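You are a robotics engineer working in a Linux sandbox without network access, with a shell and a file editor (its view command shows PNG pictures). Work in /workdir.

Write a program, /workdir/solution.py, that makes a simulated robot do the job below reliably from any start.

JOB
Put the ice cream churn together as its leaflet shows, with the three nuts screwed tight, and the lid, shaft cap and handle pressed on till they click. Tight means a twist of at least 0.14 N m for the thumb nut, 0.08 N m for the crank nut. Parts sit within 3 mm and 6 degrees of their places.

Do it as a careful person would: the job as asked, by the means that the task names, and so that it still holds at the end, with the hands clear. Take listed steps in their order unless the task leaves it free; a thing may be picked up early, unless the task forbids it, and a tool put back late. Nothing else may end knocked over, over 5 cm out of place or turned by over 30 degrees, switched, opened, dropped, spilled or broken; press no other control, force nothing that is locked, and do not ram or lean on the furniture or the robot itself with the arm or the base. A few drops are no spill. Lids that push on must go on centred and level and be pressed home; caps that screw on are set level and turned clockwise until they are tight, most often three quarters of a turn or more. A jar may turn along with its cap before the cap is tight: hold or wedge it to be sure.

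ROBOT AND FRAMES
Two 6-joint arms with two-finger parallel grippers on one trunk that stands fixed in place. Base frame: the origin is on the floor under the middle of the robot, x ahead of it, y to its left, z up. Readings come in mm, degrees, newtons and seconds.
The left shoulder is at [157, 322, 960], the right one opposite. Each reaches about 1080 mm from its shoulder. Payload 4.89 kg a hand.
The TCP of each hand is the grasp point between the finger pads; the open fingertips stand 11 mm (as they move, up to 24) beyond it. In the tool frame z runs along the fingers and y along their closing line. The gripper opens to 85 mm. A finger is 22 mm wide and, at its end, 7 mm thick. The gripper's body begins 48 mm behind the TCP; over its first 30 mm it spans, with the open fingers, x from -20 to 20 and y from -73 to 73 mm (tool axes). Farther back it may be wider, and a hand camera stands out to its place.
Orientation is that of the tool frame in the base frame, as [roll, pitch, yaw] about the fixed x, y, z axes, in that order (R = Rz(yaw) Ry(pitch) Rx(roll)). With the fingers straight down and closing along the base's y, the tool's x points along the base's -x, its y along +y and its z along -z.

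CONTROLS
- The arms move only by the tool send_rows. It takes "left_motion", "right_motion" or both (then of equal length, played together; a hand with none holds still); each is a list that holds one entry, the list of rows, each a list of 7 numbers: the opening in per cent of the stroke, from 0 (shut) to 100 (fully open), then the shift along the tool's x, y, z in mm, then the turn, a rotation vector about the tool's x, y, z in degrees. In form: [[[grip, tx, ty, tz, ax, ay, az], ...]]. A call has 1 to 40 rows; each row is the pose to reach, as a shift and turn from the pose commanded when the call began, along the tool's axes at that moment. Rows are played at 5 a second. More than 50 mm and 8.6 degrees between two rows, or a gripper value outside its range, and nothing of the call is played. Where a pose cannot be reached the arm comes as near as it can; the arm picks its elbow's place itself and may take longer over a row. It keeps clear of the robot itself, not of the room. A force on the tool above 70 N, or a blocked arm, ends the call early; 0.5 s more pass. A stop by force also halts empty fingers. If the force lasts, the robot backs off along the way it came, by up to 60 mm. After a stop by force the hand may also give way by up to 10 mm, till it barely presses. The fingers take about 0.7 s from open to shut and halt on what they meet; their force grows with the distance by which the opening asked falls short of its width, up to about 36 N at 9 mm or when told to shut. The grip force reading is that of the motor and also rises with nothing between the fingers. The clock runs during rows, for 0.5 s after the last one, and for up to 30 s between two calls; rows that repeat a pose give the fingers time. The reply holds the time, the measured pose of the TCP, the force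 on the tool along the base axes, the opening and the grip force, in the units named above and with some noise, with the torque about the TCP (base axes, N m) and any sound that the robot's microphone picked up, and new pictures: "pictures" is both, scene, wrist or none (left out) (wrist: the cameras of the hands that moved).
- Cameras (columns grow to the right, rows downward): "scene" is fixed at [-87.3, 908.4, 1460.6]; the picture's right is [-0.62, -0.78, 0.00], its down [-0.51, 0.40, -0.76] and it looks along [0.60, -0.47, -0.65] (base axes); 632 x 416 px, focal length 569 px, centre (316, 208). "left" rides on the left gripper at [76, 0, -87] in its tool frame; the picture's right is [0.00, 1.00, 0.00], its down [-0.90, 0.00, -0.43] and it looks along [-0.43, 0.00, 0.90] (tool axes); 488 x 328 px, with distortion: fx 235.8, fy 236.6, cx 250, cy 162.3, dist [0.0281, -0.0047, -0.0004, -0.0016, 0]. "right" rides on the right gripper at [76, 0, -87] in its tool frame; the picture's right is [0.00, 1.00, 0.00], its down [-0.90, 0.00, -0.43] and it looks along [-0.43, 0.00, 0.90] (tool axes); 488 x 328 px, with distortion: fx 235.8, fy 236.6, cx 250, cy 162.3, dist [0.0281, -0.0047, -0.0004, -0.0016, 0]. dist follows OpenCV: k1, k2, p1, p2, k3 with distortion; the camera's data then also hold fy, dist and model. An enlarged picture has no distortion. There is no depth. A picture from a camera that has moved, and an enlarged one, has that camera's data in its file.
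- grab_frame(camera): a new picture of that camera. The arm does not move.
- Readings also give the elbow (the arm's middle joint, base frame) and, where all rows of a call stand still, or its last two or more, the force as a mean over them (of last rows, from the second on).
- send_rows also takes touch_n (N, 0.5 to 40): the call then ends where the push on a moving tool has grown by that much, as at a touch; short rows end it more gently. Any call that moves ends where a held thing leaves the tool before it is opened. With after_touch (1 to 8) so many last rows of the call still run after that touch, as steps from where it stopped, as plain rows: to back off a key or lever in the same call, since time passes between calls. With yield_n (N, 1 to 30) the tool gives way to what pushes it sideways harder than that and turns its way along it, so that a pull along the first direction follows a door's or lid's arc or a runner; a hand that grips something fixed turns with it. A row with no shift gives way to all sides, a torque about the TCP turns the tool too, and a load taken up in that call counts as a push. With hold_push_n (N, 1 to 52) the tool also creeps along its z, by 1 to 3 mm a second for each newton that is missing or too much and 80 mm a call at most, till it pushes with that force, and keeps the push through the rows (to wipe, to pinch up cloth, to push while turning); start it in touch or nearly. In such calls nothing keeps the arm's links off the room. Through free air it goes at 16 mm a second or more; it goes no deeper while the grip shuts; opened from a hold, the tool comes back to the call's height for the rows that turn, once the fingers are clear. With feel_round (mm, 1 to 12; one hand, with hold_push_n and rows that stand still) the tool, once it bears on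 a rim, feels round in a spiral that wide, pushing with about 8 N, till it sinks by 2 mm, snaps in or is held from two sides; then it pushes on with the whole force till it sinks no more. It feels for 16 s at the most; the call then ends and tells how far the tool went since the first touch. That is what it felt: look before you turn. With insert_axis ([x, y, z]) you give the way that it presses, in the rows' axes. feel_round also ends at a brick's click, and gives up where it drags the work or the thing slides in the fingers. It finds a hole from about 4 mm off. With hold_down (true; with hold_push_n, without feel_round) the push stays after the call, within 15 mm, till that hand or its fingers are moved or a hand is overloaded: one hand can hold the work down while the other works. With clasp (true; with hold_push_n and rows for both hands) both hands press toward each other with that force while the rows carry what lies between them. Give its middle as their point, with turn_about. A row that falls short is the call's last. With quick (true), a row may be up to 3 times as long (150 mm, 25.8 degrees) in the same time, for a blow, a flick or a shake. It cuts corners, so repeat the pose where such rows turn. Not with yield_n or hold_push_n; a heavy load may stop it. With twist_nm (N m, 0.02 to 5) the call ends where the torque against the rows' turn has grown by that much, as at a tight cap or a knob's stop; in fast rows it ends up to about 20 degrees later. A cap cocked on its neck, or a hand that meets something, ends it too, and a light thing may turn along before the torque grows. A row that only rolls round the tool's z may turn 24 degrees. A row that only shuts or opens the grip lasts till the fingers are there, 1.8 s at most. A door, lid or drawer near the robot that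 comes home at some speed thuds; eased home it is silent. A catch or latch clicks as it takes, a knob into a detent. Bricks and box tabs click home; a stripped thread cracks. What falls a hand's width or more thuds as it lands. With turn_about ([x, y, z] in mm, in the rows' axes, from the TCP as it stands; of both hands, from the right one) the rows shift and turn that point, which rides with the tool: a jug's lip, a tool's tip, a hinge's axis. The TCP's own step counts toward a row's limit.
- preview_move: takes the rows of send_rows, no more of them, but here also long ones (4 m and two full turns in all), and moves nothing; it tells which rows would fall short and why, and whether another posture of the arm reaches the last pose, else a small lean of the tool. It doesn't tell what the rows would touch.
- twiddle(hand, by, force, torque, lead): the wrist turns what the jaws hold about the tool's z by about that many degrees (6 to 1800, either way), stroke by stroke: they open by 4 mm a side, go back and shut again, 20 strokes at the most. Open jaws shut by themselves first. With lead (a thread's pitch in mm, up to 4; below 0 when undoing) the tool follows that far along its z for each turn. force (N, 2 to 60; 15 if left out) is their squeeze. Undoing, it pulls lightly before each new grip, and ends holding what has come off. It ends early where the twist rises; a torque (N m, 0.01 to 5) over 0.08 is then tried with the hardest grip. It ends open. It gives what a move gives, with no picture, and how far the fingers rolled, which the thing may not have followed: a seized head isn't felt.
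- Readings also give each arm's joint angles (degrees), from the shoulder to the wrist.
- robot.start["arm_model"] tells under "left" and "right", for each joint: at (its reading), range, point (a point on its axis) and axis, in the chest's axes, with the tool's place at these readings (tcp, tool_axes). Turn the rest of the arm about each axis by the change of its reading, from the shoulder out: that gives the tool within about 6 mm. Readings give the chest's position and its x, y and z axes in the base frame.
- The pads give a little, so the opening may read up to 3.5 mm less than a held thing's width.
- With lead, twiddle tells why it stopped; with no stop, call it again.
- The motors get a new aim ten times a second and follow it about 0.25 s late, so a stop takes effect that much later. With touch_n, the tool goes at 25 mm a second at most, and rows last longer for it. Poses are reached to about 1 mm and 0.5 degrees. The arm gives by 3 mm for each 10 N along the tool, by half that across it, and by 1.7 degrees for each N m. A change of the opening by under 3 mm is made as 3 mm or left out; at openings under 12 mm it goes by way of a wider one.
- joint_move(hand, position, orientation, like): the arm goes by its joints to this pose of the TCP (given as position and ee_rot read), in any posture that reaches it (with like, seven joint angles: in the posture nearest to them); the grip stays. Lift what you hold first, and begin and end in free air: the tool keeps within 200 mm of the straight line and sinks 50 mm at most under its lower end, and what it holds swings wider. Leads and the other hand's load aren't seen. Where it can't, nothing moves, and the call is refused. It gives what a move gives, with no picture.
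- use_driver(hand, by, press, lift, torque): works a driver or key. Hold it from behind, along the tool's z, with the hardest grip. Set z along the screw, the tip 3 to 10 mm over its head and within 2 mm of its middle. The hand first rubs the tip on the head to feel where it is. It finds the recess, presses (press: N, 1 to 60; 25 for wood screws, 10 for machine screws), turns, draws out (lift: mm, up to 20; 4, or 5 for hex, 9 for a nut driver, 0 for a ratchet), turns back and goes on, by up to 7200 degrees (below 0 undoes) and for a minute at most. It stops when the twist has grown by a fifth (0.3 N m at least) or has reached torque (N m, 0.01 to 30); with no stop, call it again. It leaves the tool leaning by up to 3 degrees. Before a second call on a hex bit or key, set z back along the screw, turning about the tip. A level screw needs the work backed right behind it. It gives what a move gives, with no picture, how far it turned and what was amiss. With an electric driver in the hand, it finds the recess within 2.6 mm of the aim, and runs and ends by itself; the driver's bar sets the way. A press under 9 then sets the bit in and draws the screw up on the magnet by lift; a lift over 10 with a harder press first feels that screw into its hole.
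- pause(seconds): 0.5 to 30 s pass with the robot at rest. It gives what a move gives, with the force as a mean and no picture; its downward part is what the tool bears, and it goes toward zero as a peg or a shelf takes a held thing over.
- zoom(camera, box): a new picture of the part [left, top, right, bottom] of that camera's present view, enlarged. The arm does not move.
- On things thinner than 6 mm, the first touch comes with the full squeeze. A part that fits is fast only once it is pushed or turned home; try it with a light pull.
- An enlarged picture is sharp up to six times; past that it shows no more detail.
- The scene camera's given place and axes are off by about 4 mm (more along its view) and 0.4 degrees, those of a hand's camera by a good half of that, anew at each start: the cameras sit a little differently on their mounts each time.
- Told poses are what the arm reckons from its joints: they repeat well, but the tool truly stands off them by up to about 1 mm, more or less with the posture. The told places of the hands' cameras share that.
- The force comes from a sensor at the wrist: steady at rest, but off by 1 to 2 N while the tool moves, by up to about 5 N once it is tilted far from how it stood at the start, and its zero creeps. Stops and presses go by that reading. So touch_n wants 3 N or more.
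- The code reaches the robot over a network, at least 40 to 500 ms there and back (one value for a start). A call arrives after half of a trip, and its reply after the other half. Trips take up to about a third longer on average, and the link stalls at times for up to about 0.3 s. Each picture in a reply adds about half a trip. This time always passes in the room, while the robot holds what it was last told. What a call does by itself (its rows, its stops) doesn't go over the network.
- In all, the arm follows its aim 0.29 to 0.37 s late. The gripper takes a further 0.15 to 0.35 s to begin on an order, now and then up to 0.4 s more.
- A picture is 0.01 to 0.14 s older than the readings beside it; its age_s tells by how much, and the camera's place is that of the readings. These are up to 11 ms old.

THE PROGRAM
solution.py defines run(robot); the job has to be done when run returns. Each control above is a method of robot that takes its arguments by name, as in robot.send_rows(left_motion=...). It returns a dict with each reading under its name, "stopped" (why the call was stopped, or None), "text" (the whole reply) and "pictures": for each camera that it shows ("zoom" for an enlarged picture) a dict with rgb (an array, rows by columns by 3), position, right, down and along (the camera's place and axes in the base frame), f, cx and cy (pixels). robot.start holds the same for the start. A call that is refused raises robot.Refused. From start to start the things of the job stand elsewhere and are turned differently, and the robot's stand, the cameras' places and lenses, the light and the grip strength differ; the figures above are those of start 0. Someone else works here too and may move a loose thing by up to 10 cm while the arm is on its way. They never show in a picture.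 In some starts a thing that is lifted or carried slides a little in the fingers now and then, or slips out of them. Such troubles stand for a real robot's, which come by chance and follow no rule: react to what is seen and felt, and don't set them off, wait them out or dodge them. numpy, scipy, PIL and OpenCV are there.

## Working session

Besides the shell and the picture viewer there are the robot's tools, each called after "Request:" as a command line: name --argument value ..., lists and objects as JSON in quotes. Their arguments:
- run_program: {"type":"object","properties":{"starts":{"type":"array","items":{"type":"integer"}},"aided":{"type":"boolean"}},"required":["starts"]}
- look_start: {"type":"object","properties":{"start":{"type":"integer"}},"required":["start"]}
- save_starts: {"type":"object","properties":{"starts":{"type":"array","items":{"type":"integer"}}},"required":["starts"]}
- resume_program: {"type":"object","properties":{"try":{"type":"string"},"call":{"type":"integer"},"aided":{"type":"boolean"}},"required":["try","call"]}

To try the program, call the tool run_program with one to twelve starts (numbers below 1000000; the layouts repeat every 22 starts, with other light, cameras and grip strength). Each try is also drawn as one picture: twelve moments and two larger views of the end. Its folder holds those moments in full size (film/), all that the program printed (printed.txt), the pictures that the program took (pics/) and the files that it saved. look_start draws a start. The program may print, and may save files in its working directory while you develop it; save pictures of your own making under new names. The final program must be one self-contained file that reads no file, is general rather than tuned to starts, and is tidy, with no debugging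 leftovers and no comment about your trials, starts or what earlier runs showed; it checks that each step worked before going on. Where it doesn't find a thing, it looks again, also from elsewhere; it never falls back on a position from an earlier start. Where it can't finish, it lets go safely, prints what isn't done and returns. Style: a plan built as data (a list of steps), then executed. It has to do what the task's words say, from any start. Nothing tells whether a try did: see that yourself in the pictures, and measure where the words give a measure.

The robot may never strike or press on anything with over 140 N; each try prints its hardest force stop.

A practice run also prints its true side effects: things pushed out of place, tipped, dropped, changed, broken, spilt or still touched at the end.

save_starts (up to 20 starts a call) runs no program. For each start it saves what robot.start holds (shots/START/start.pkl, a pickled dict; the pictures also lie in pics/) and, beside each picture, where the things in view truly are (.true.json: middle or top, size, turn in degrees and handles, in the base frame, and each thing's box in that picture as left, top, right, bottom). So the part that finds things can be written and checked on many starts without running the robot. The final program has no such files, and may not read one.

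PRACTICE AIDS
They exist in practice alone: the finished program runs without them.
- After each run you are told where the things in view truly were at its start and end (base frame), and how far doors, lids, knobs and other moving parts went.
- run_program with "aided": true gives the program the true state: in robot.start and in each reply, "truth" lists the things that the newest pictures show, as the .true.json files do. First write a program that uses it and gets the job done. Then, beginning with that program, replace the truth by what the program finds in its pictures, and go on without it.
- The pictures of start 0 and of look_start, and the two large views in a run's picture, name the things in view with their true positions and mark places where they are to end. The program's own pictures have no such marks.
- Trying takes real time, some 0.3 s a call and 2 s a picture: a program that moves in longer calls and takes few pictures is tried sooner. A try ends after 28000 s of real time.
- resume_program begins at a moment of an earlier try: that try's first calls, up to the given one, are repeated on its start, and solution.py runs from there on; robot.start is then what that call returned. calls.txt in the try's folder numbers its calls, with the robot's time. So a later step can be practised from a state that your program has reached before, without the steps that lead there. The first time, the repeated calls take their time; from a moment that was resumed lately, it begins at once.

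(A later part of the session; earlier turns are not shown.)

```bash
cd /workdir; sed -n 420,760p dev/job.py
```

```text
    line: float
    lean: float  # about the closing line; at 0 the hand comes from the part's top

    @property
    def gape(self):
        return min(STROKE, self.width + 18)


def grasps(part, grips, leans):
    """Grasps from above whose closing line is about level."""
    up, own = part.pose.R[2], boxes_of(part.shape, Pose())
    for grip in grips:
        lines = (bearing(up) + 90, bearing(up) - 90) if grip.lines is ALL_ROUND and abs(up[2]) < 0.96 else grip.lines
        hand = hand_balls(min(STROKE, grip.width + 18))
        for line, lean in ((line, lean) for line in lines if abs(up @ heading(line)) < 0.35 for lean in leans):
            R = turn("z", line - 90) @ turn("y", lean) @ np.diag([-1.0, 1.0, -1.0])
            if up @ R[:, 2] < -0.45:
                contact = np.array([np.clip(-15 * up @ R[:, 0], -5, 5), 0, fingertip(grip.width) - grip.depth])
                shift = heading(line) * grip.aside + heading(line + 90) * grip.shy * np.sign(heading(line)[1])
                tool = Pose([grip.along, 0, grip.height] + shift - R @ contact, R)
                tips = (part.pose @ tool)([[x, y, fingertip(grip.width)] for x in (-11, 11) for y in (-grip.width / 2, grip.width / 2)])
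                least = max(0.0, TABLE_Z + 2 - tips[:, 2].min())
                for rise in np.arange(least, max(least, 2.5) + 0.1, 1.2) if least < grip.depth + 2 else ():
                    if clearance(own, carried(hand, tool.shifted(up * rise))) > 0:
                        yield Grasp(tool.shifted(up * rise), grip.width, line, lean)
                        break


def approach(goal):
    """The poses from a hover down to a grasp."""
    return [goal @ Pose([0, 0, -back]) for back in (55, 40, 25, 12, 0)]


def tipped(line, tip):
    """The axes of a part that is tipped from upright about a closing line."""
    return turn("y", tip) @ turn("z", 90 - line)


@cache
def toppling(shape, line):
    """For each whole degree of tip about a closing line, the tip at which the part comes to rest."""
    tips = np.radians(np.arange(360))
    ups = np.outer(-np.sin(tips), heading(line - 90)) + np.outer(np.cos(tips), UP)
    heights = ups @ shape.bulk.mean(0) - (ups @ shape.corners.T).min(1)

    def settle(tip):
        while heights[tip] > min(heights[tip - 1], heights[(tip + 1) % 360]):
            tip = min((tip - 1) % 360, (tip + 1) % 360, key=heights.__getitem__)
        return tip
    return [settle(tip) for tip in range(360)]


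def headroom(tool, gape):
    """The room that the hand has over a table top at height 0. The fingertips may just about touch it."""
    balls = carried(hand_balls(gape), tool)
    gaps = balls[:, 2] - balls[:, 3]
    return min(gaps.min() + 10, gaps[-len(BODY):].min() - 3)


def best_release(part, grasp):
    """How to let go of a part so that it ends nearest to upright: the cost of that, its stance, and whether it stays so."""
    rests, options = toppling(part.shape, grasp.line), []
    for tip, rest in enumerate(rests):
        lean, fall = abs(wrap(tip + grasp.lean)), abs(wrap(tip - rest))
        if lean <= MOST_LEAN and (tip == rest or tip % 4 == 0) and rests[tip - 6] == rest == rests[(tip + 6) % 360]:
            options.append((abs(wrap(rest)) / 2.5 + fall / 6 + 5 * (fall > 0) + (lean / 25) ** 2, tip))
    for cost, tip in sorted(options):
        stance = part.resting(tipped(grasp.line, tip))
        if headroom(stance @ grasp.tool, grasp.gape) > 5:
            return cost, stance, tip == rests[tip]
    return np.inf, None, False


class Handler(Scene):
    """Takes parts from the table and puts them down again."""

    def grasp_room(self, part, pose, grasp):
        """How much room the hand has to take or leave a part at a pose, up to what is of use."""
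        goal = pose @ grasp.tool
        poses = [*approach(goal), goal.shifted(UP * (0 if part is self.tub else 20))]
        boxes = self.obstacles(part, *(() if pose is part.pose else self.riders(part)), sunk=10)
        gap = self.arm.gap(poses, boxes, hand_balls(grasp.gape))
        return min(gap, 10.0, headroom(goal.shifted(-TABLE_Z * UP), grasp.gape), self.arm.spare(*poses))

    def doubt(self, part, grasp):
        """What speaks against a grasp because one like it has come to nothing."""
        gaps = [apart(tool, part.pose @ grasp.tool) for _, tool in self.misses]
        return 6 * sum(distance < 10 and angle < 25 for distance, angle in gaps)

    def spots(self, part, near, pull):
        """Free places on the table within easy reach, the best first; each mm from near costs pull mm of room."""
        boxes, rated = self.obstacles(part)[1:], []
        for x in range(-240, 20, 30):
            for y in range(-300, 301, 30):
                spot = self.table([x, y, 0])
                balls = np.array([[*(spot + UP * z), part.shape.size * 0.5 + z / 2] for z in (10, 60, 110, 160)])
                if 400 < np.linalg.norm(level(spot - self.arm.base)) < 800:
                    rated.append((min(clearance(boxes, balls), 35) - pull * np.linalg.norm(level(spot - near)) - (x < -220) * 8, spot))
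        return [spot for _, spot in sorted(rated, key=lambda pair: -pair[0])]

    def place_for(self, part, grasp, stance):
        """A free place where the part, held so, can be left in this stance, if lying with its top toward the arm; or None."""
        roll = self.arm.roll(part.pose @ grasp.tool)

        def merit(place):
            room, facing = self.grasp_room(part, place, grasp), place.R[:, 2] @ unit(level(self.arm.base - place.p))
            return room + 3 * facing - abs(self.arm.roll(place @ grasp.tool) - roll) / 100 if room > 5 else -np.inf

        for spot in self.spots(part, part.middle, 0.025)[:6]:
            place, _ = first_or_best((upright(spot, yaw) @ stance for yaw in range(0, 360, 20)), merit, np.inf)
            if place:
                return place
        return None

    def locate(self, part, grasp):
        """Look at a loose part from over a grasp. Tells whether it lies so that the grasp will do."""
        before = part.pose
        self.misses.append((part.middle, before @ grasp.tool))
        self.spread(grasp.gape)
        hover, _ = first_or_best((before @ grasp.tool @ Pose([0, 0, -back]) for back in (55, 70, 85, 100)), self.free, 2)
        (views,) = self.sight(hover or before @ grasp.tool, ball(part.middle, part.shape.size + 8))
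        rocking = 0.01 if before.tilt < 0.1 else 2.0
        pose, quality = self.measure(part, views, 8, 24, (4, 4, 1.0, rocking, rocking, 5))
        colour = colour_match(part, pose, views[-1:], self.hue, self.things(part))
        note("colour", colour)  #DBG
        if quality < (0.55 if colour < 0.15 or part is self.tub else 0.4):
            part.astray = True
            return False
        self.relocate(part, pose)
        return apart(pose @ grasp.tool, before @ grasp.tool)[0] < 10 and self.grasp_room(part, pose, grasp) > 1

    def back_off(self, by=55):
        """Draw the hand back along its fingers, as far as it reaches."""
        arm = self.arm
        while by > 5 and arm.spare(arm.aim @ Pose([0, 0, -by])) < 2:
            by -= 5
        self.move(arm.line(arm.aim, arm.aim @ Pose([0, 0, -by]), step=25, eased=True))
        arm.aim = arm.pose

    def lift_clear(self):
        """Raise the held part till it is clear of what it stood on or in."""
        arm = self.arm
        rises = [rise for rise in range(CARRY_HEIGHTS[0], 140, 5) if arm.spare(arm.aim.shifted(UP * rise)) > 0] or [10]
        rise = next((rise for rise in rises if self.free(arm.aim.shifted(UP * rise)) > 4), rises[0])
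        self.move(arm.line(arm.aim, arm.aim.shifted(UP * rise), step=10))
        arm.aim = arm.pose

    def close_on(self, part, grasp):
        """Go down to a part that has just been located and close the fingers on it."""
        arm, goal = self.arm, part.pose @ grasp.tool
        if arm.play(arm.path(arm.aim, approach(goal)[1], goal, step=5, swing=5), touch_n=5):
            part.astray = True
            raise Trouble(f"the fingers met something on their way to the {part.name}")
        arm.grip(0)
        note("take", part.name, arm.opening, (arm.pose.inv() @ part.pose).p - grasp.tool.inv().p, grasp.lean, truth(self, part))  #DBG
        if not -4.5 < arm.opening - grasp.width < 3:
            arm.grip(grasp.gape)
            part.astray = True
            raise Trouble(f"the fingers missed the {part.name}")

    def take(self, part, grasp):
        self.close_on(part, grasp)
        hold, contact = self.arm.pose.inv() @ part.pose, grasp.tool([0, 0, fingertip(grasp.width) - 5])
        hold.p[1] -= hold(contact)[1]  # the fingers draw it to their middle
        self.held, self.hold, self.held_width, part.mounted, self.misses = part, hold, self.arm.opening, False, []
        sabotage(self)  #DBG
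        self.lift_clear()
        self.check_hold()

    def check_hold(self):
        """Look at the part in the hand and note how it sits."""
        arm, shape = self.arm, self.held.shape
        view = arm.look((arm.pose @ self.hold)(ball(shape.centre, shape.size + 6)))
        pose, spin = view.tool @ self.hold, 2.0 if shape.period else 0.01
        firm, quality = fit(shape, pose, [view], (0.3, 0.3, 0.5, 0.3, 0.5, spin), axes=view.tool.R)
        slid, slid_quality = fit(shape, pose, [view], (4, 0.3, 4, 0.3, 5, spin), spans=(20, 12, 6, 4, 2), axes=view.tool.R)
        note("hold", self.held.name, *[(round(q, 2), (view.tool.inv() @ p).p - self.hold.p, rotvec((view.tool.inv() @ p).R @ self.hold.R.T)) for p, q in ((firm, quality), (slid, slid_quality))])  #DBG
        shifted = np.linalg.norm(slid(shape.centre) - firm(shape.centre)) > 1.5 or apart(slid, firm)[1] > 2
        self.hold = view.tool.inv() @ (slid if shifted and slid_quality > quality - 0.02 or slid_quality > quality + 0.1 else firm)
        show(self.held, view.tool @ self.hold, [view], ())  #DBG

    def let_go(self, slack):
        part = self.held
        part.pose, self.held = self.arm.pose @ self.hold, None
        self.arm.grip(min(STROKE, self.held_width + slack))
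        self.arm.aim = self.arm.pose

    def lower(self, goal, touch=4.0, step=2.5):
        """Go straight to a pose unless the hand meets something first; tells whether it did."""
        arm = self.arm
        step = max(step, np.linalg.norm(goal.p - arm.aim.p) / 39)
        return bool(self.move(arm.line(arm.aim, goal, step=step, swing=3), touch_n=touch))

    def set_down(self, place):
        """Stand the held part on the table."""
        part = self.held
        self.go((place @ self.hold.inv()).shifted(CARRY_HEIGHTS[0] * UP))
        self.check_hold()
        self.lower((place @ self.hold.inv()).shifted(-5 * UP))
        self.let_go(18)
        part.pose = place
        self.back_off()

    def put_aside(self):
        """Leave the held part on a free place, upright if the hand can do that."""
        part, tool = self.held, self.hold.inv()
        part.pose, grasp = self.arm.pose @ self.hold, Grasp(tool, self.held_width, 0, 0)
        place = self.place_for(part, grasp, Pose()) or self.place_for(part, grasp, part.resting(part.pose.R))
        if place is None:
            raise Trouble(f"there is no free place for the {part.name}")
        self.set_down(place)

    def shunt(self, part):
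        """Try to move a part within easy reach and upright, or nearer to that. Tells whether there is a grasp for it."""
        options = []
        for grasp in grasps(part, part.grips, range(-180, 180, 10)):
            room = self.grasp_room(part, part.pose, grasp)
            if room > 2:
                cost, stance, steady = best_release(part, grasp)
                cost += ((180 - (part.pose @ grasp.tool).tilt) / 25) ** 2 + 3 * (grasp.width != part.grip.width)
                options.append((cost + self.doubt(part, grasp) - room, grasp, stance, steady))
        for _, grasp, stance, steady in sorted(options, key=lambda option: option[0])[:12]:
            place = stance and self.place_for(part, grasp, stance)
            if place:
                note("shunt", part.name, part.pose.tilt, grasp.width, grasp.line, grasp.lean, 180 - (part.pose @ grasp.tool).tilt, "->", stance.tilt, steady, 180 - (place @ grasp.tool).tilt)  #DBG
                if self.locate(part, grasp):
                    self.take(part, grasp)
                    self.set_down(place)
                    part.astray = not steady
                return True
        return False

    def tub_reach(self, pose):
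        """The reach to spare over the posts and the middle of a tub that stands so."""
        tops = pose([[-76, 0, 216], [76, 0, 216], [0, 0, 282]])
        return self.arm.spare(*[Pose(top, tool_axes(bearing(self.arm.base - top))) for top in tops])

    def tub_place(self, crowding):
        """A place near the tub's that is within reach and leaves room round the crowding parts, or None."""
        tub, boxes = self.tub, self.obstacles(self.tub, *self.riders(self.tub))[1:]
        columns = np.vstack([carried(part.shape.balls[::4], part.pose) for part in crowding]) * [1, 1, 0, 0] + [0, 0, TABLE_Z + 85, 0]

        def rim_gap(point):
            return clearance(boxes, np.array([[*(point + UP * z), 58 + z / 20] for z in (10, 70)]))

        def merit(pose):
            x, y, _ = self.table.inv()(pose.p)
            swept = min(rim_gap(tub.pose.p + (pose.p - tub.pose.p) * share) for share in (0.4, 0.7, 1))
            if self.tub_reach(pose) < 18 or swept < min(4, rim_gap(tub.pose.p)) or not (-200 < x < 0 and abs(y) < 250):
                return -np.inf
            distance, angle = apart(pose, tub.pose)
            return min(clearance(boxes_of(tub.shape, pose), columns), 40) - distance / 3 - angle / 10

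        return first_or_best((swung(tub.pose, tub.pose.p, angle).shifted(reach * heading(way)) for angle in (0, 25, -25)
                              for reach in (25, 35, 45, 60, 80, 110, 140) for way in range(0, 360, 15)), merit, np.inf)[0]

    def slide_tub(self, crowding):
        """Slide the tub by its wall or by a post to a better place."""
        arm, tub, place = self.arm, self.tub, self.tub_place(crowding)
        options = [*grasps(tub, tub.grips[:1], (0, 15, -15, 30, -30)), *grasps(tub, tub.grips[1:], (55, -55))]
        grasp, room = first_or_best(options if place else (), lambda grasp: min(
            self.grasp_room(tub, tub.pose, grasp), self.grasp_room(tub, place, grasp)), 8)
        if room < 2:
            raise Trouble("the tub cannot be moved to a better place")
        if self.locate(tub, grasp):
            self.close_on(tub, grasp)
            hold = arm.aim.inv() @ tub.pose
            arm.play(arm.line(arm.aim, place @ hold.inv(), step=4, swing=3), touch_n=15)
            self.relocate(tub, upright([*(arm.aim @ hold).p[:2], TABLE_Z], (arm.aim @ hold).yaw))
            arm.grip(grasp.gape)
            self.back_off()
            self.inspect(tub.pose(UP * 190), self.tub_outline())

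    def make_room(self, part):
        """Move away what stands nearest to a part that the hand cannot get at."""
        balls = carried(part.shape.balls, part.pose)
        balls = np.vstack([balls + [0, 0, rise, rise / 3] for rise in (0, 40, 80)])
        gaps = {other: clearance(boxes_of(other.shape, other.pose), balls) for other in (self.tub, *self.loose(part))}
        for other in sorted((other for other in gaps if gaps[other] < 35), key=gaps.get):
            if other is self.tub:
                return self.slide_tub([part])
            if self.shunt(other):
                return None
        part.astray = True
        raise Trouble(f"the {part.name} cannot be taken where it lies")


# ---------------------------------------------------------------- putting together

class Fitter(Handler):
    """Carries out the steps of the plan."""

    def seats(self, step):
        base = self.parts[step.onto].pose
        return [upright(base(step.seat), yaw) for yaw in step.yaws(self.parts)]

    def seat_room(self, step, goal):
        """How much room the hand has over a seat, up to what is of use."""
        part = self.parts[step.part]
        poses = [goal.shifted(UP * rise) for rise in np.linspace(5, step.entry + 22, 5)]
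        gap = self.arm.gap(poses, self.obstacles(part), hand_balls(min(STROKE, part.grip.width + 9)))
        return min(gap, 6.0, self.arm.spare(*poses) / 2)

    def best_seat(self, step, hold, roll):
        """The seat that suits this hold best, coming from this roll of the wrist, and its merit."""
        def merit(seat):
            goal = seat @ hold.inv()
            room = self.seat_room(step, goal)
            pin_near = unit(level(self.arm.base - seat.p)) @ seat.R[:, 0] if step.yaws is across_tub else 0
            return room + 3 * pin_near - abs(self.arm.roll(goal) - roll) / 300 if room > 1 else -np.inf
        return first_or_best(self.seats(step), merit, np.inf)

    def direct_grasp(self, step, part):
        """The best grasp from the part's top that also serves to mount it, or None."""
        best, now = (-np.inf, None), self.arm.roll(self.arm.aim)
        for grasp in grasps(part, [part.grip], [0]) if part.pose.tilt < 25 else ():
            room, roll = self.grasp_room(part, part.pose, grasp), self.arm.roll(part.pose @ grasp.tool)
            merit = room - abs(roll - now) / 300 - abs(roll) / 200 - self.doubt(part, grasp)
            if room > 1.5 and merit + 9 > best[0]:
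                best = max(best, (merit + self.best_seat(step, grasp.tool.inv(), roll)[1], grasp), key=lambda pair: pair[0])
        return best[1]

    def refit(self, part, views):
        """Measure a mounted part again: within the play that it has or, if it is not there, in every turn."""
        leaning = 2.0 if part.kind in ("dasher", "crank") else 0.01
        pose, quality = self.measure(part, views, 2, 16, (1, 1, 0.2, leaning, leaning, 5))
        if quality < 0.6 and part.kind in ("dasher", "large gear", "small gear", "crank"):
            pose, quality = max((pose, quality), self.measure(part, views, 2, 180, (1, 1, 0.2, leaning, leaning, 5)),
                                key=lambda pair: pair[1])
        if quality > 0.4:
            part.pose = pose

    def study(self, step):
        """Measure the tub, and the parts that this step's part has to fit."""
        near = [self.parts[name] for name in (step.onto, step.beside) if name not in ("", "tub")]
        mouth = self.parts[step.onto].pose(step.seat) + UP * step.entry
        views = self.inspect(mouth + UP * 30, np.vstack([ball(mouth, 30)] + [ball(part.middle, 36) for part in near[-1:]]))
        for part in near:
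            self.refit(part, views)

    def fetch(self, step, part, studied):
```

```bash
cd /workdir; sed -n 760,1079p dev/job.py
```

```text
    def fetch(self, step, part, studied):
        """Get the part into the hand, upright and held from above, with the work freshly measured."""
        for _ in range(12):
            grasp = None if part.astray else self.direct_grasp(step, part)
            if self.tub.astray:
                self.hunt(self.tub)
            elif self.tub_reach(self.tub.pose) < (0 if self.riders(self.tub) else 10):
                self.slide_tub(self.loose() or [self.tub])
            elif part.astray:
                self.hunt(part)
            elif grasp is None:
                if not self.shunt(part):
                    self.make_room(part)
            elif not studied:
                self.study(step)
                studied = True
            elif self.locate(part, grasp):
                return self.take(part, grasp)
        raise Trouble(f"the {part.name} could not be taken")

    def foot_of(self, hover):
        """Poses low and high over a free place near the tub, from which the held part can be raised to hover."""
        part, there = self.held, (hover @ self.hold).p
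        here = np.linalg.norm(level((self.arm.aim @ self.hold).p - there))
        for spot in self.spots(part, there, 0.35)[:6] if self.arm.aim.p[2] < hover.p[2] - 60 else ():
            low, high = (hover.shifted(Pose([*spot[:2], z]).p - there) for z in (TABLE_Z + CARRY_HEIGHTS[0], there[2]))
            if np.linalg.norm(level(spot - there)) < here - 40 and min(self.free(low), self.free(high)) > MARGIN:
                return [low, high]
        return [self.raised(self.arm.aim, there[2] - TABLE_Z)]

    def bring(self, step):
        """Carry the held part over its seat and check that the work is still there. Returns the seat."""
        arm, tub = self.arm, self.tub
        seat, _ = self.best_seat(step, self.hold, arm.roll(arm.aim))
        if seat is None:
            raise Trouble(f"the hand cannot get at the seat of the {step.part}")
        hover = (seat @ self.hold.inv()).shifted(UP * (step.entry + 14))
        way = self.foot_of(hover)
        self.go(*(way if len(way) > 1 or self.route(arm.aim, way[0]) else ()), hover)
        view = self.past_hand(arm.look(self.tub_outline()))
        shape, others = self.subject(tub)
        pose, quality = fit(shape, tub.pose, [view], (2, 2, 0.2, 0.01, 0.01, 1), others, (4, 2))
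        note("bring", quality, pose.p - tub.pose.p, wrap(pose.yaw - tub.pose.yaw), truth(self, tub))  #DBG
        show(tub, pose, [view], self.things(tub))  #DBG
        if quality < 0.4 or max(apart(pose, tub.pose)) > 2.5:
            tub.astray = True
            raise Trouble("the tub has moved")
        self.check_hold()
        return seat

    def insert(self, step, seat):
        """Lower the held part onto its seat, feeling about where it catches, and let it go there."""
        arm, part, goal = self.arm, self.held, seat @ self.hold.inv()
        mouth = goal.shifted(UP * step.entry)
        if step.beside == "dasher":
            mouth = mouth.shifted(level(self.parts["dasher"].pose(UP * SHAPES["dasher"].height) - seat.p))
        for rise in (11, 4):
            self.move(arm.line(arm.aim, mouth.shifted(UP * rise), step=8, swing=5))
            arm.aim = arm.pose
        if step.entry > 15:
            self.lower(mouth.shifted(-5 * UP), step=1.5)
        spins = (0, 5, -5) if step.yaws not in (any_way, across_tub) else (0,)
        tries = [(0 * UP, spin) for spin in spins] + [(radius * heading(angle), spins[k % len(spins)]) for k, (
            radius, angle) in enumerate([(1.4, a) for a in range(0, 360, 60)] + [(2.8, a) for a in range(20, 360, 40)])]
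        for k, (offset, spin) in enumerate(tries):
            down = swung(goal, seat.p, spin).shifted(offset + UP * (step.stand - 6))
            if k:
                self.move(arm.path(arm.aim, arm.aim.shifted(2 * UP), Pose([*down.p[:2], arm.aim.p[2] + 2], down.R)))
            for touch in (4, 10):
                self.lower(down, touch)
                left = arm.pose.p[2] - goal.p[2] - step.stand
                note("insert", step.part, k, touch, left, arm.force, truth(self, part))  #DBG
                if left < -3.5 or abs(arm.opening - self.held_width) > 1.4:
                    raise Trouble(f"the {part.name} has missed its seat")
                if left < 1:
                    break
            if left < min(4.5, 0.55 * (step.entry - step.stand)):
                self.let_go(9)
                part.pose, part.mounted = upright(seat.p + UP * step.stand, part.pose.yaw), True
                return
        raise Trouble(f"the {part.name} does not go onto its seat")

    def top_of(self, part):
        return part.pose(UP * part.shape.height)

    def press(self, step, part):
        """Push on the part with the fingertips, harder and harder, till it clicks."""
        arm = self.arm
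        if "snap" not in arm.sounds:
            top = Pose(self.top_of(part) + UP * fingertip(12), self.overhead(self.top_of(part) + UP * 15).R)
            width = 14 if part.kind == "lid" else 0
            arm.play(arm.path(arm.aim, arm.aim.shifted(UP * max(0, top.p[2] + 8 - arm.aim.p[2])), top.shifted(8 * UP), step=12))
            arm.grip(width)
            arm.aim = arm.pose
            if not self.lower(top.shifted(-8 * UP), step=2) or abs(arm.pose.p[2] - top.p[2]) > 5:
                raise Trouble(f"the {part.name} is not under the fingertips")
            zero = arm.force[2]
            note("top", arm.pose.p[2] - top.p[2])  #DBG
            for force in (14, 22, 30, 38, 45, 52, 55):
                arm.play(arm.line(arm.aim, arm.aim.shifted(-UP * max(0.5, GIVE * (force + zero - arm.force[2]))), step=2))
                note("press", force, arm.pose.p[2] - top.p[2], arm.force, arm.sounds)  #DBG
                if "snap" in arm.sounds or arm.reply["stopped"]:
                    break
            arm.play(arm.line(arm.aim, top.shifted(4 * UP), step=5))
        if "snap" not in arm.sounds:
            raise Trouble(f"the {part.name} did not click")

    def sweep(self, part, tool):
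        """The widest range of the wrist's roll in which the hand can turn round a nut."""
        arm, boxes = self.arm, self.obstacles(part, self.tub)
        best = run = []
        for roll in range(-165, 166, 5):
            clear = arm.gap([swung(tool, tool.p, roll - arm.roll(tool))], boxes, hand_balls(part.grip.width + 7)) > 2.5
            run = run + [roll] if clear else []
            best = max(best, run, key=len)
        if len(best) < 10:
            raise Trouble(f"there is no room to turn the {part.name}")
        return best[0], best[-1]

    def twirl(self, axis, roll, pitch=0.0, pace=22.0):
        """Rows that turn the hand on a nut's axis to this roll of the wrist, following the thread."""
        arm = self.arm
        start, by = Pose([*axis[:2], arm.aim.p[2]], tool_axes(arm.aim.yaw + 180)), roll - arm.roll(arm.aim)
        return [swung(start, start.p, angle).shifted(UP * pitch * angle / 360)
                for angle in np.linspace(0, by, int(abs(by) / pace) + 2)[1:]]

    def regrip(self, part, axis, roll):
        """Open, turn back and take the nut again."""
        arm, back = self.arm, self.twirl(axis, roll)
        arm.play([arm.aim, *back, back[-1], back[-1]], [part.grip.width + 7] * (len(back) + 2) + [0], quick=True)
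        if abs(arm.opening - part.grip.width) > 4:
            raise Trouble(f"the {part.name} is not between the fingers")

    def screw(self, step, part):
        """Turn a nut down, stroke by stroke, and then little by little till it takes its twist.

        Turning off the nut's axis would rock the tub, so each stroke is centred by the pull felt in the last one."""
        arm, axis = self.arm, part.pose.p
        left = axis[2] - self.seats(step)[0].p[2]
        tool = Pose(axis + UP * (part.grip.height + fingertip(part.grip.width) - part.grip.depth), tool_axes(arm.aim.yaw + 180))
        low, high = self.sweep(part, tool.shifted(-UP * left))
        note("sweep", low, high, left)  #DBG
        if np.linalg.norm(arm.aim.p - tool.p) > 10:
            self.spread(part.grip.width + 9)
            self.go(swung(tool, axis, high - arm.roll(tool)).shifted(25 * UP))
            tool = Pose(tool.p, arm.aim.R)
        if self.lower(tool):
            raise Trouble(f"the fingers met something on their way to the {part.name}")
        arm.wait()
        zero, idle, stroke = arm.force, [arm.moment[2]], SHORT_STROKE
        self.regrip(part, axis, high)
        arm.play([arm.aim.shifted(-UP)])
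        while left > -3:
            end, brisk = max(low, high - stroke), (left - 0.9) * 360 / step.pitch
            if brisk > 40:
                stopped = arm.play(self.twirl(axis, max(end, high - brisk), step.pitch), twist_nm=0.12, quick=True)
            else:
                stopped = arm.play(self.twirl(axis, end, step.pitch, 6), twist_nm=0.1)
            left -= step.pitch * max(0.0, high - arm.roll(arm.aim)) / 360
            note("stroke", left, arm.force - zero, axis, arm.moment, stopped)  #DBG
            if stopped:
                return self.tighten(step, part, axis, (low, high), float(np.median(idle)))
            idle.append(arm.moment[2])
            pull = level(arm.force - zero)
            axis, stroke = axis + np.clip(0.2 * pull, -1, 1), LONG_STROKE if np.linalg.norm(pull) < 3 else SHORT_STROKE
            self.regrip(part, axis, high)
        raise Trouble(f"the {part.name} does not draw tight")

    def tighten(self, step, part, axis, rolls, zero):
        """Turn on by small steps till the nut resists with more than the twist asked."""
        arm, twists, best = self.arm, [0.0, 0.0], 0.0
        for count in range(45):
            if arm.roll(arm.aim) < rolls[0]:
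                self.regrip(part, axis, rolls[1])
            arm.play(self.twirl(axis, arm.roll(arm.aim) - 1.5) * 2)
            twists.append(arm.moment[2] - zero)
            best = max(best, np.mean(twists[-3:]))
            note("tighten", arm.roll(arm.pose), arm.force, arm.moment, zero, best)  #DBG
            if best > step.twist + (0.05 if count < 30 else 0.025):
                arm.grip(part.grip.width + 7)
                return
        raise Trouble(f"the {part.name} does not take its twist")

    def offset(self, step, part):
        """Look at a part that should be mounted. Returns how far aside and how high over its seat it is, or None."""
        views = self.inspect(self.top_of(part) + UP * 30, ball(part.middle, part.shape.size + 16))
        seat, fits = self.seats(step)[0].p, []
        for rise in sorted({0.0, step.stand, step.entry / 2, step.entry}):
            part.pose = Pose(seat + UP * rise, part.pose.R)
            leaning = 2.0 if part.kind in ("dasher", "crank") else 0.5
            fits.append(self.measure(part, views, 2, 32, (1, 1, 2, leaning, leaning, 4)))
            if fits[-1][1] > 0.7:
                break
        part.pose, quality = max(fits, key=lambda pair: pair[1])
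        note("offset", part.name, quality, part.pose.p - seat, part.pose.tilt)  #DBG
        if quality < 0.4:
            part.mounted, part.astray = False, True
            return None
        return np.linalg.norm(level(part.pose.p - seat)), part.pose.p[2] - seat[2]

    def withdraw(self):
        """Get the hand, with what it holds, clear of the work."""
        if self.held:
            self.lift_clear()
        else:
            self.back_off(45)

    def mount(self, step):
        """Carry out one step and check it; after a mishap, take stock and try again."""
        part, self.arm.sounds = self.parts[step.part], ""
        for attempt in range(ATTEMPTS):
            try:
                if attempt:
                    self.take_stock(step, part)
                if not part.mounted:
                    self.fetch(step, part, step.onto == "tub" and not attempt)
                    self.insert(step, self.bring(step))
                if step.finish:
                    getattr(self, step.finish)(step, part)
                self.withdraw()
                offset = self.offset(step, part)
                if offset and offset[0] < 2.5 and -3.5 < offset[1] < 2.0 and part.pose.tilt < 5:
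                    return
                raise Trouble(f"the {part.name} is not on its seat")
            except Lost:
                raise
            except Trouble as trouble:
                print(trouble)
                note("TROUBLE", trouble)  #DBG
        raise Trouble(f"the {part.name} could not be mounted")

    def loosen(self):
        """Open fingers that are shut on something which they do not carry."""
        if not self.held and self.arm.width == 0 and self.arm.opening > 3:
            self.arm.grip(min(STROKE, self.arm.opening + 8))

    def take_stock(self, step, part):
        """After a mishap: empty the hand, and see whether a part that was let go at its seat is there."""
        self.loosen()
        if self.held or self.free(self.arm.aim) < MARGIN:
            self.withdraw()
        if self.held:
            return self.put_aside()
        seat = self.seats(step)[0]
        if part.pose and (part.mounted or np.linalg.norm(level(part.pose.p - seat.p)) < 5):
            part.pose, part.mounted, part.astray = upright(seat.p, part.pose.yaw), True, False
            offset = self.offset(step, part)
            part.mounted = bool(offset) and offset[0] < 2.5 and offset[1] < step.stand + 2 and part.pose.tilt < 5
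        return None

    def turn_crank(self):
        """Lead the crank by its handle to where the leaflet shows it."""
        arm, crank, handle, bridge = self.arm, self.parts["crank"], self.parts["handle"], self.parts["bridge"]
        for _ in range(3):
            axis, by = crank.pose.p, wrap(bridge.pose.yaw + CRANK_BEARING - crank.pose.yaw)
            if abs(by) < 3:
                return
            slack, gape = 3.0, handle.grip.width + 9
            angles = np.linspace(0, by + np.sign(by) * np.degrees(slack / 2 / 66), int(abs(by) / 4.5) + 2)
            top = handle.pose(UP * 20) + UP * fingertip(handle.grip.width)
            ways = [[swung(Pose(top, tool_axes(crank.pose.yaw + flip)), axis, angle) for angle in angles] for flip in (0, 180)]
            way = max(ways, key=lambda way: (np.abs(np.diff([arm.roll(pose) for pose in way])).max() < 30) * 100
                      + max(-99, arm.gap(way, self.obstacles(handle, crank), hand_balls(gape))))
            self.spread(gape)
            self.go(way[0].shifted(35 * UP))
            if not self.lower(way[0], step=4):
                arm.grip(handle.grip.width + slack)
                arm.play(way[1:], touch_n=6)
                arm.grip(gape)
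            turned = wrap(arm.pose.yaw - way[0].yaw)
            for name, ratio in (("crank", 1), ("handle", 1), ("small gear", 1), ("large gear", -1 / 1.8)):
                part = self.parts[name]
                part.pose = swung(part.pose, axis if ratio == 1 else part.pose.p, ratio * turned)
            self.withdraw()
            views = self.inspect(self.top_of(handle) + UP * 30, ball(crank.middle, 60))
            before = crank.pose
            self.refit(crank, views)
            handle.pose = crank.pose @ before.inv() @ handle.pose

    def park(self):
        """Take the second arm, which the job does not need, out of the way."""
        helper = self.helper
        helper.play(helper.path(helper.aim, Pose([330, -700, 1150], tool_axes(-30)), PARKED, step=100, swing=20, eased=True), quick=True)

    def stand_back(self):
        """Leave nothing in the hand, and take it up and away from the work."""
        if self.held:
            self.lift_clear()
            self.put_aside()
        self.loosen()
        if self.free(self.arm.aim) < MARGIN:
            self.back_off(45)
        self.go(self.raised(self.arm.aim, TRANSIT_HEIGHTS[-1]))


PLAN = [
    ("park the right arm", Fitter.park),
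    ("find the parts", Fitter.survey),
    *[(f"mount the {step.part}", partial(Fitter.mount, step=step)) for step in STEPS],
    ("turn the crank to where the leaflet shows it", Fitter.turn_crank),
]


def run(robot):
    if RESUME and robot.start["time_s"]: Fitter.__init__ = lambda *a: None  #DBG
    fitter, to_do = Fitter(robot), list(PLAN)
    fitter, to_do = (resumed(robot), resumed_plan()) if RESUME and robot.start["time_s"] else (fitter, to_do)  #DBG
    try:
        while to_do:
            mark(to_do[0][0], fitter)  #DBG
            to_do[0][1](fitter)
            to_do.pop(0)
        mark("end", fitter)  #DBG
        print("The churn is put together.")
    except Trouble as trouble:
        print(f"Stopped: {trouble}. Not done: {'; '.join(label for label, _ in to_do)}.")
    try:
        fitter.stand_back()
    except Trouble as trouble:
        print(f"The hand could not be cleared: {trouble}.")
```

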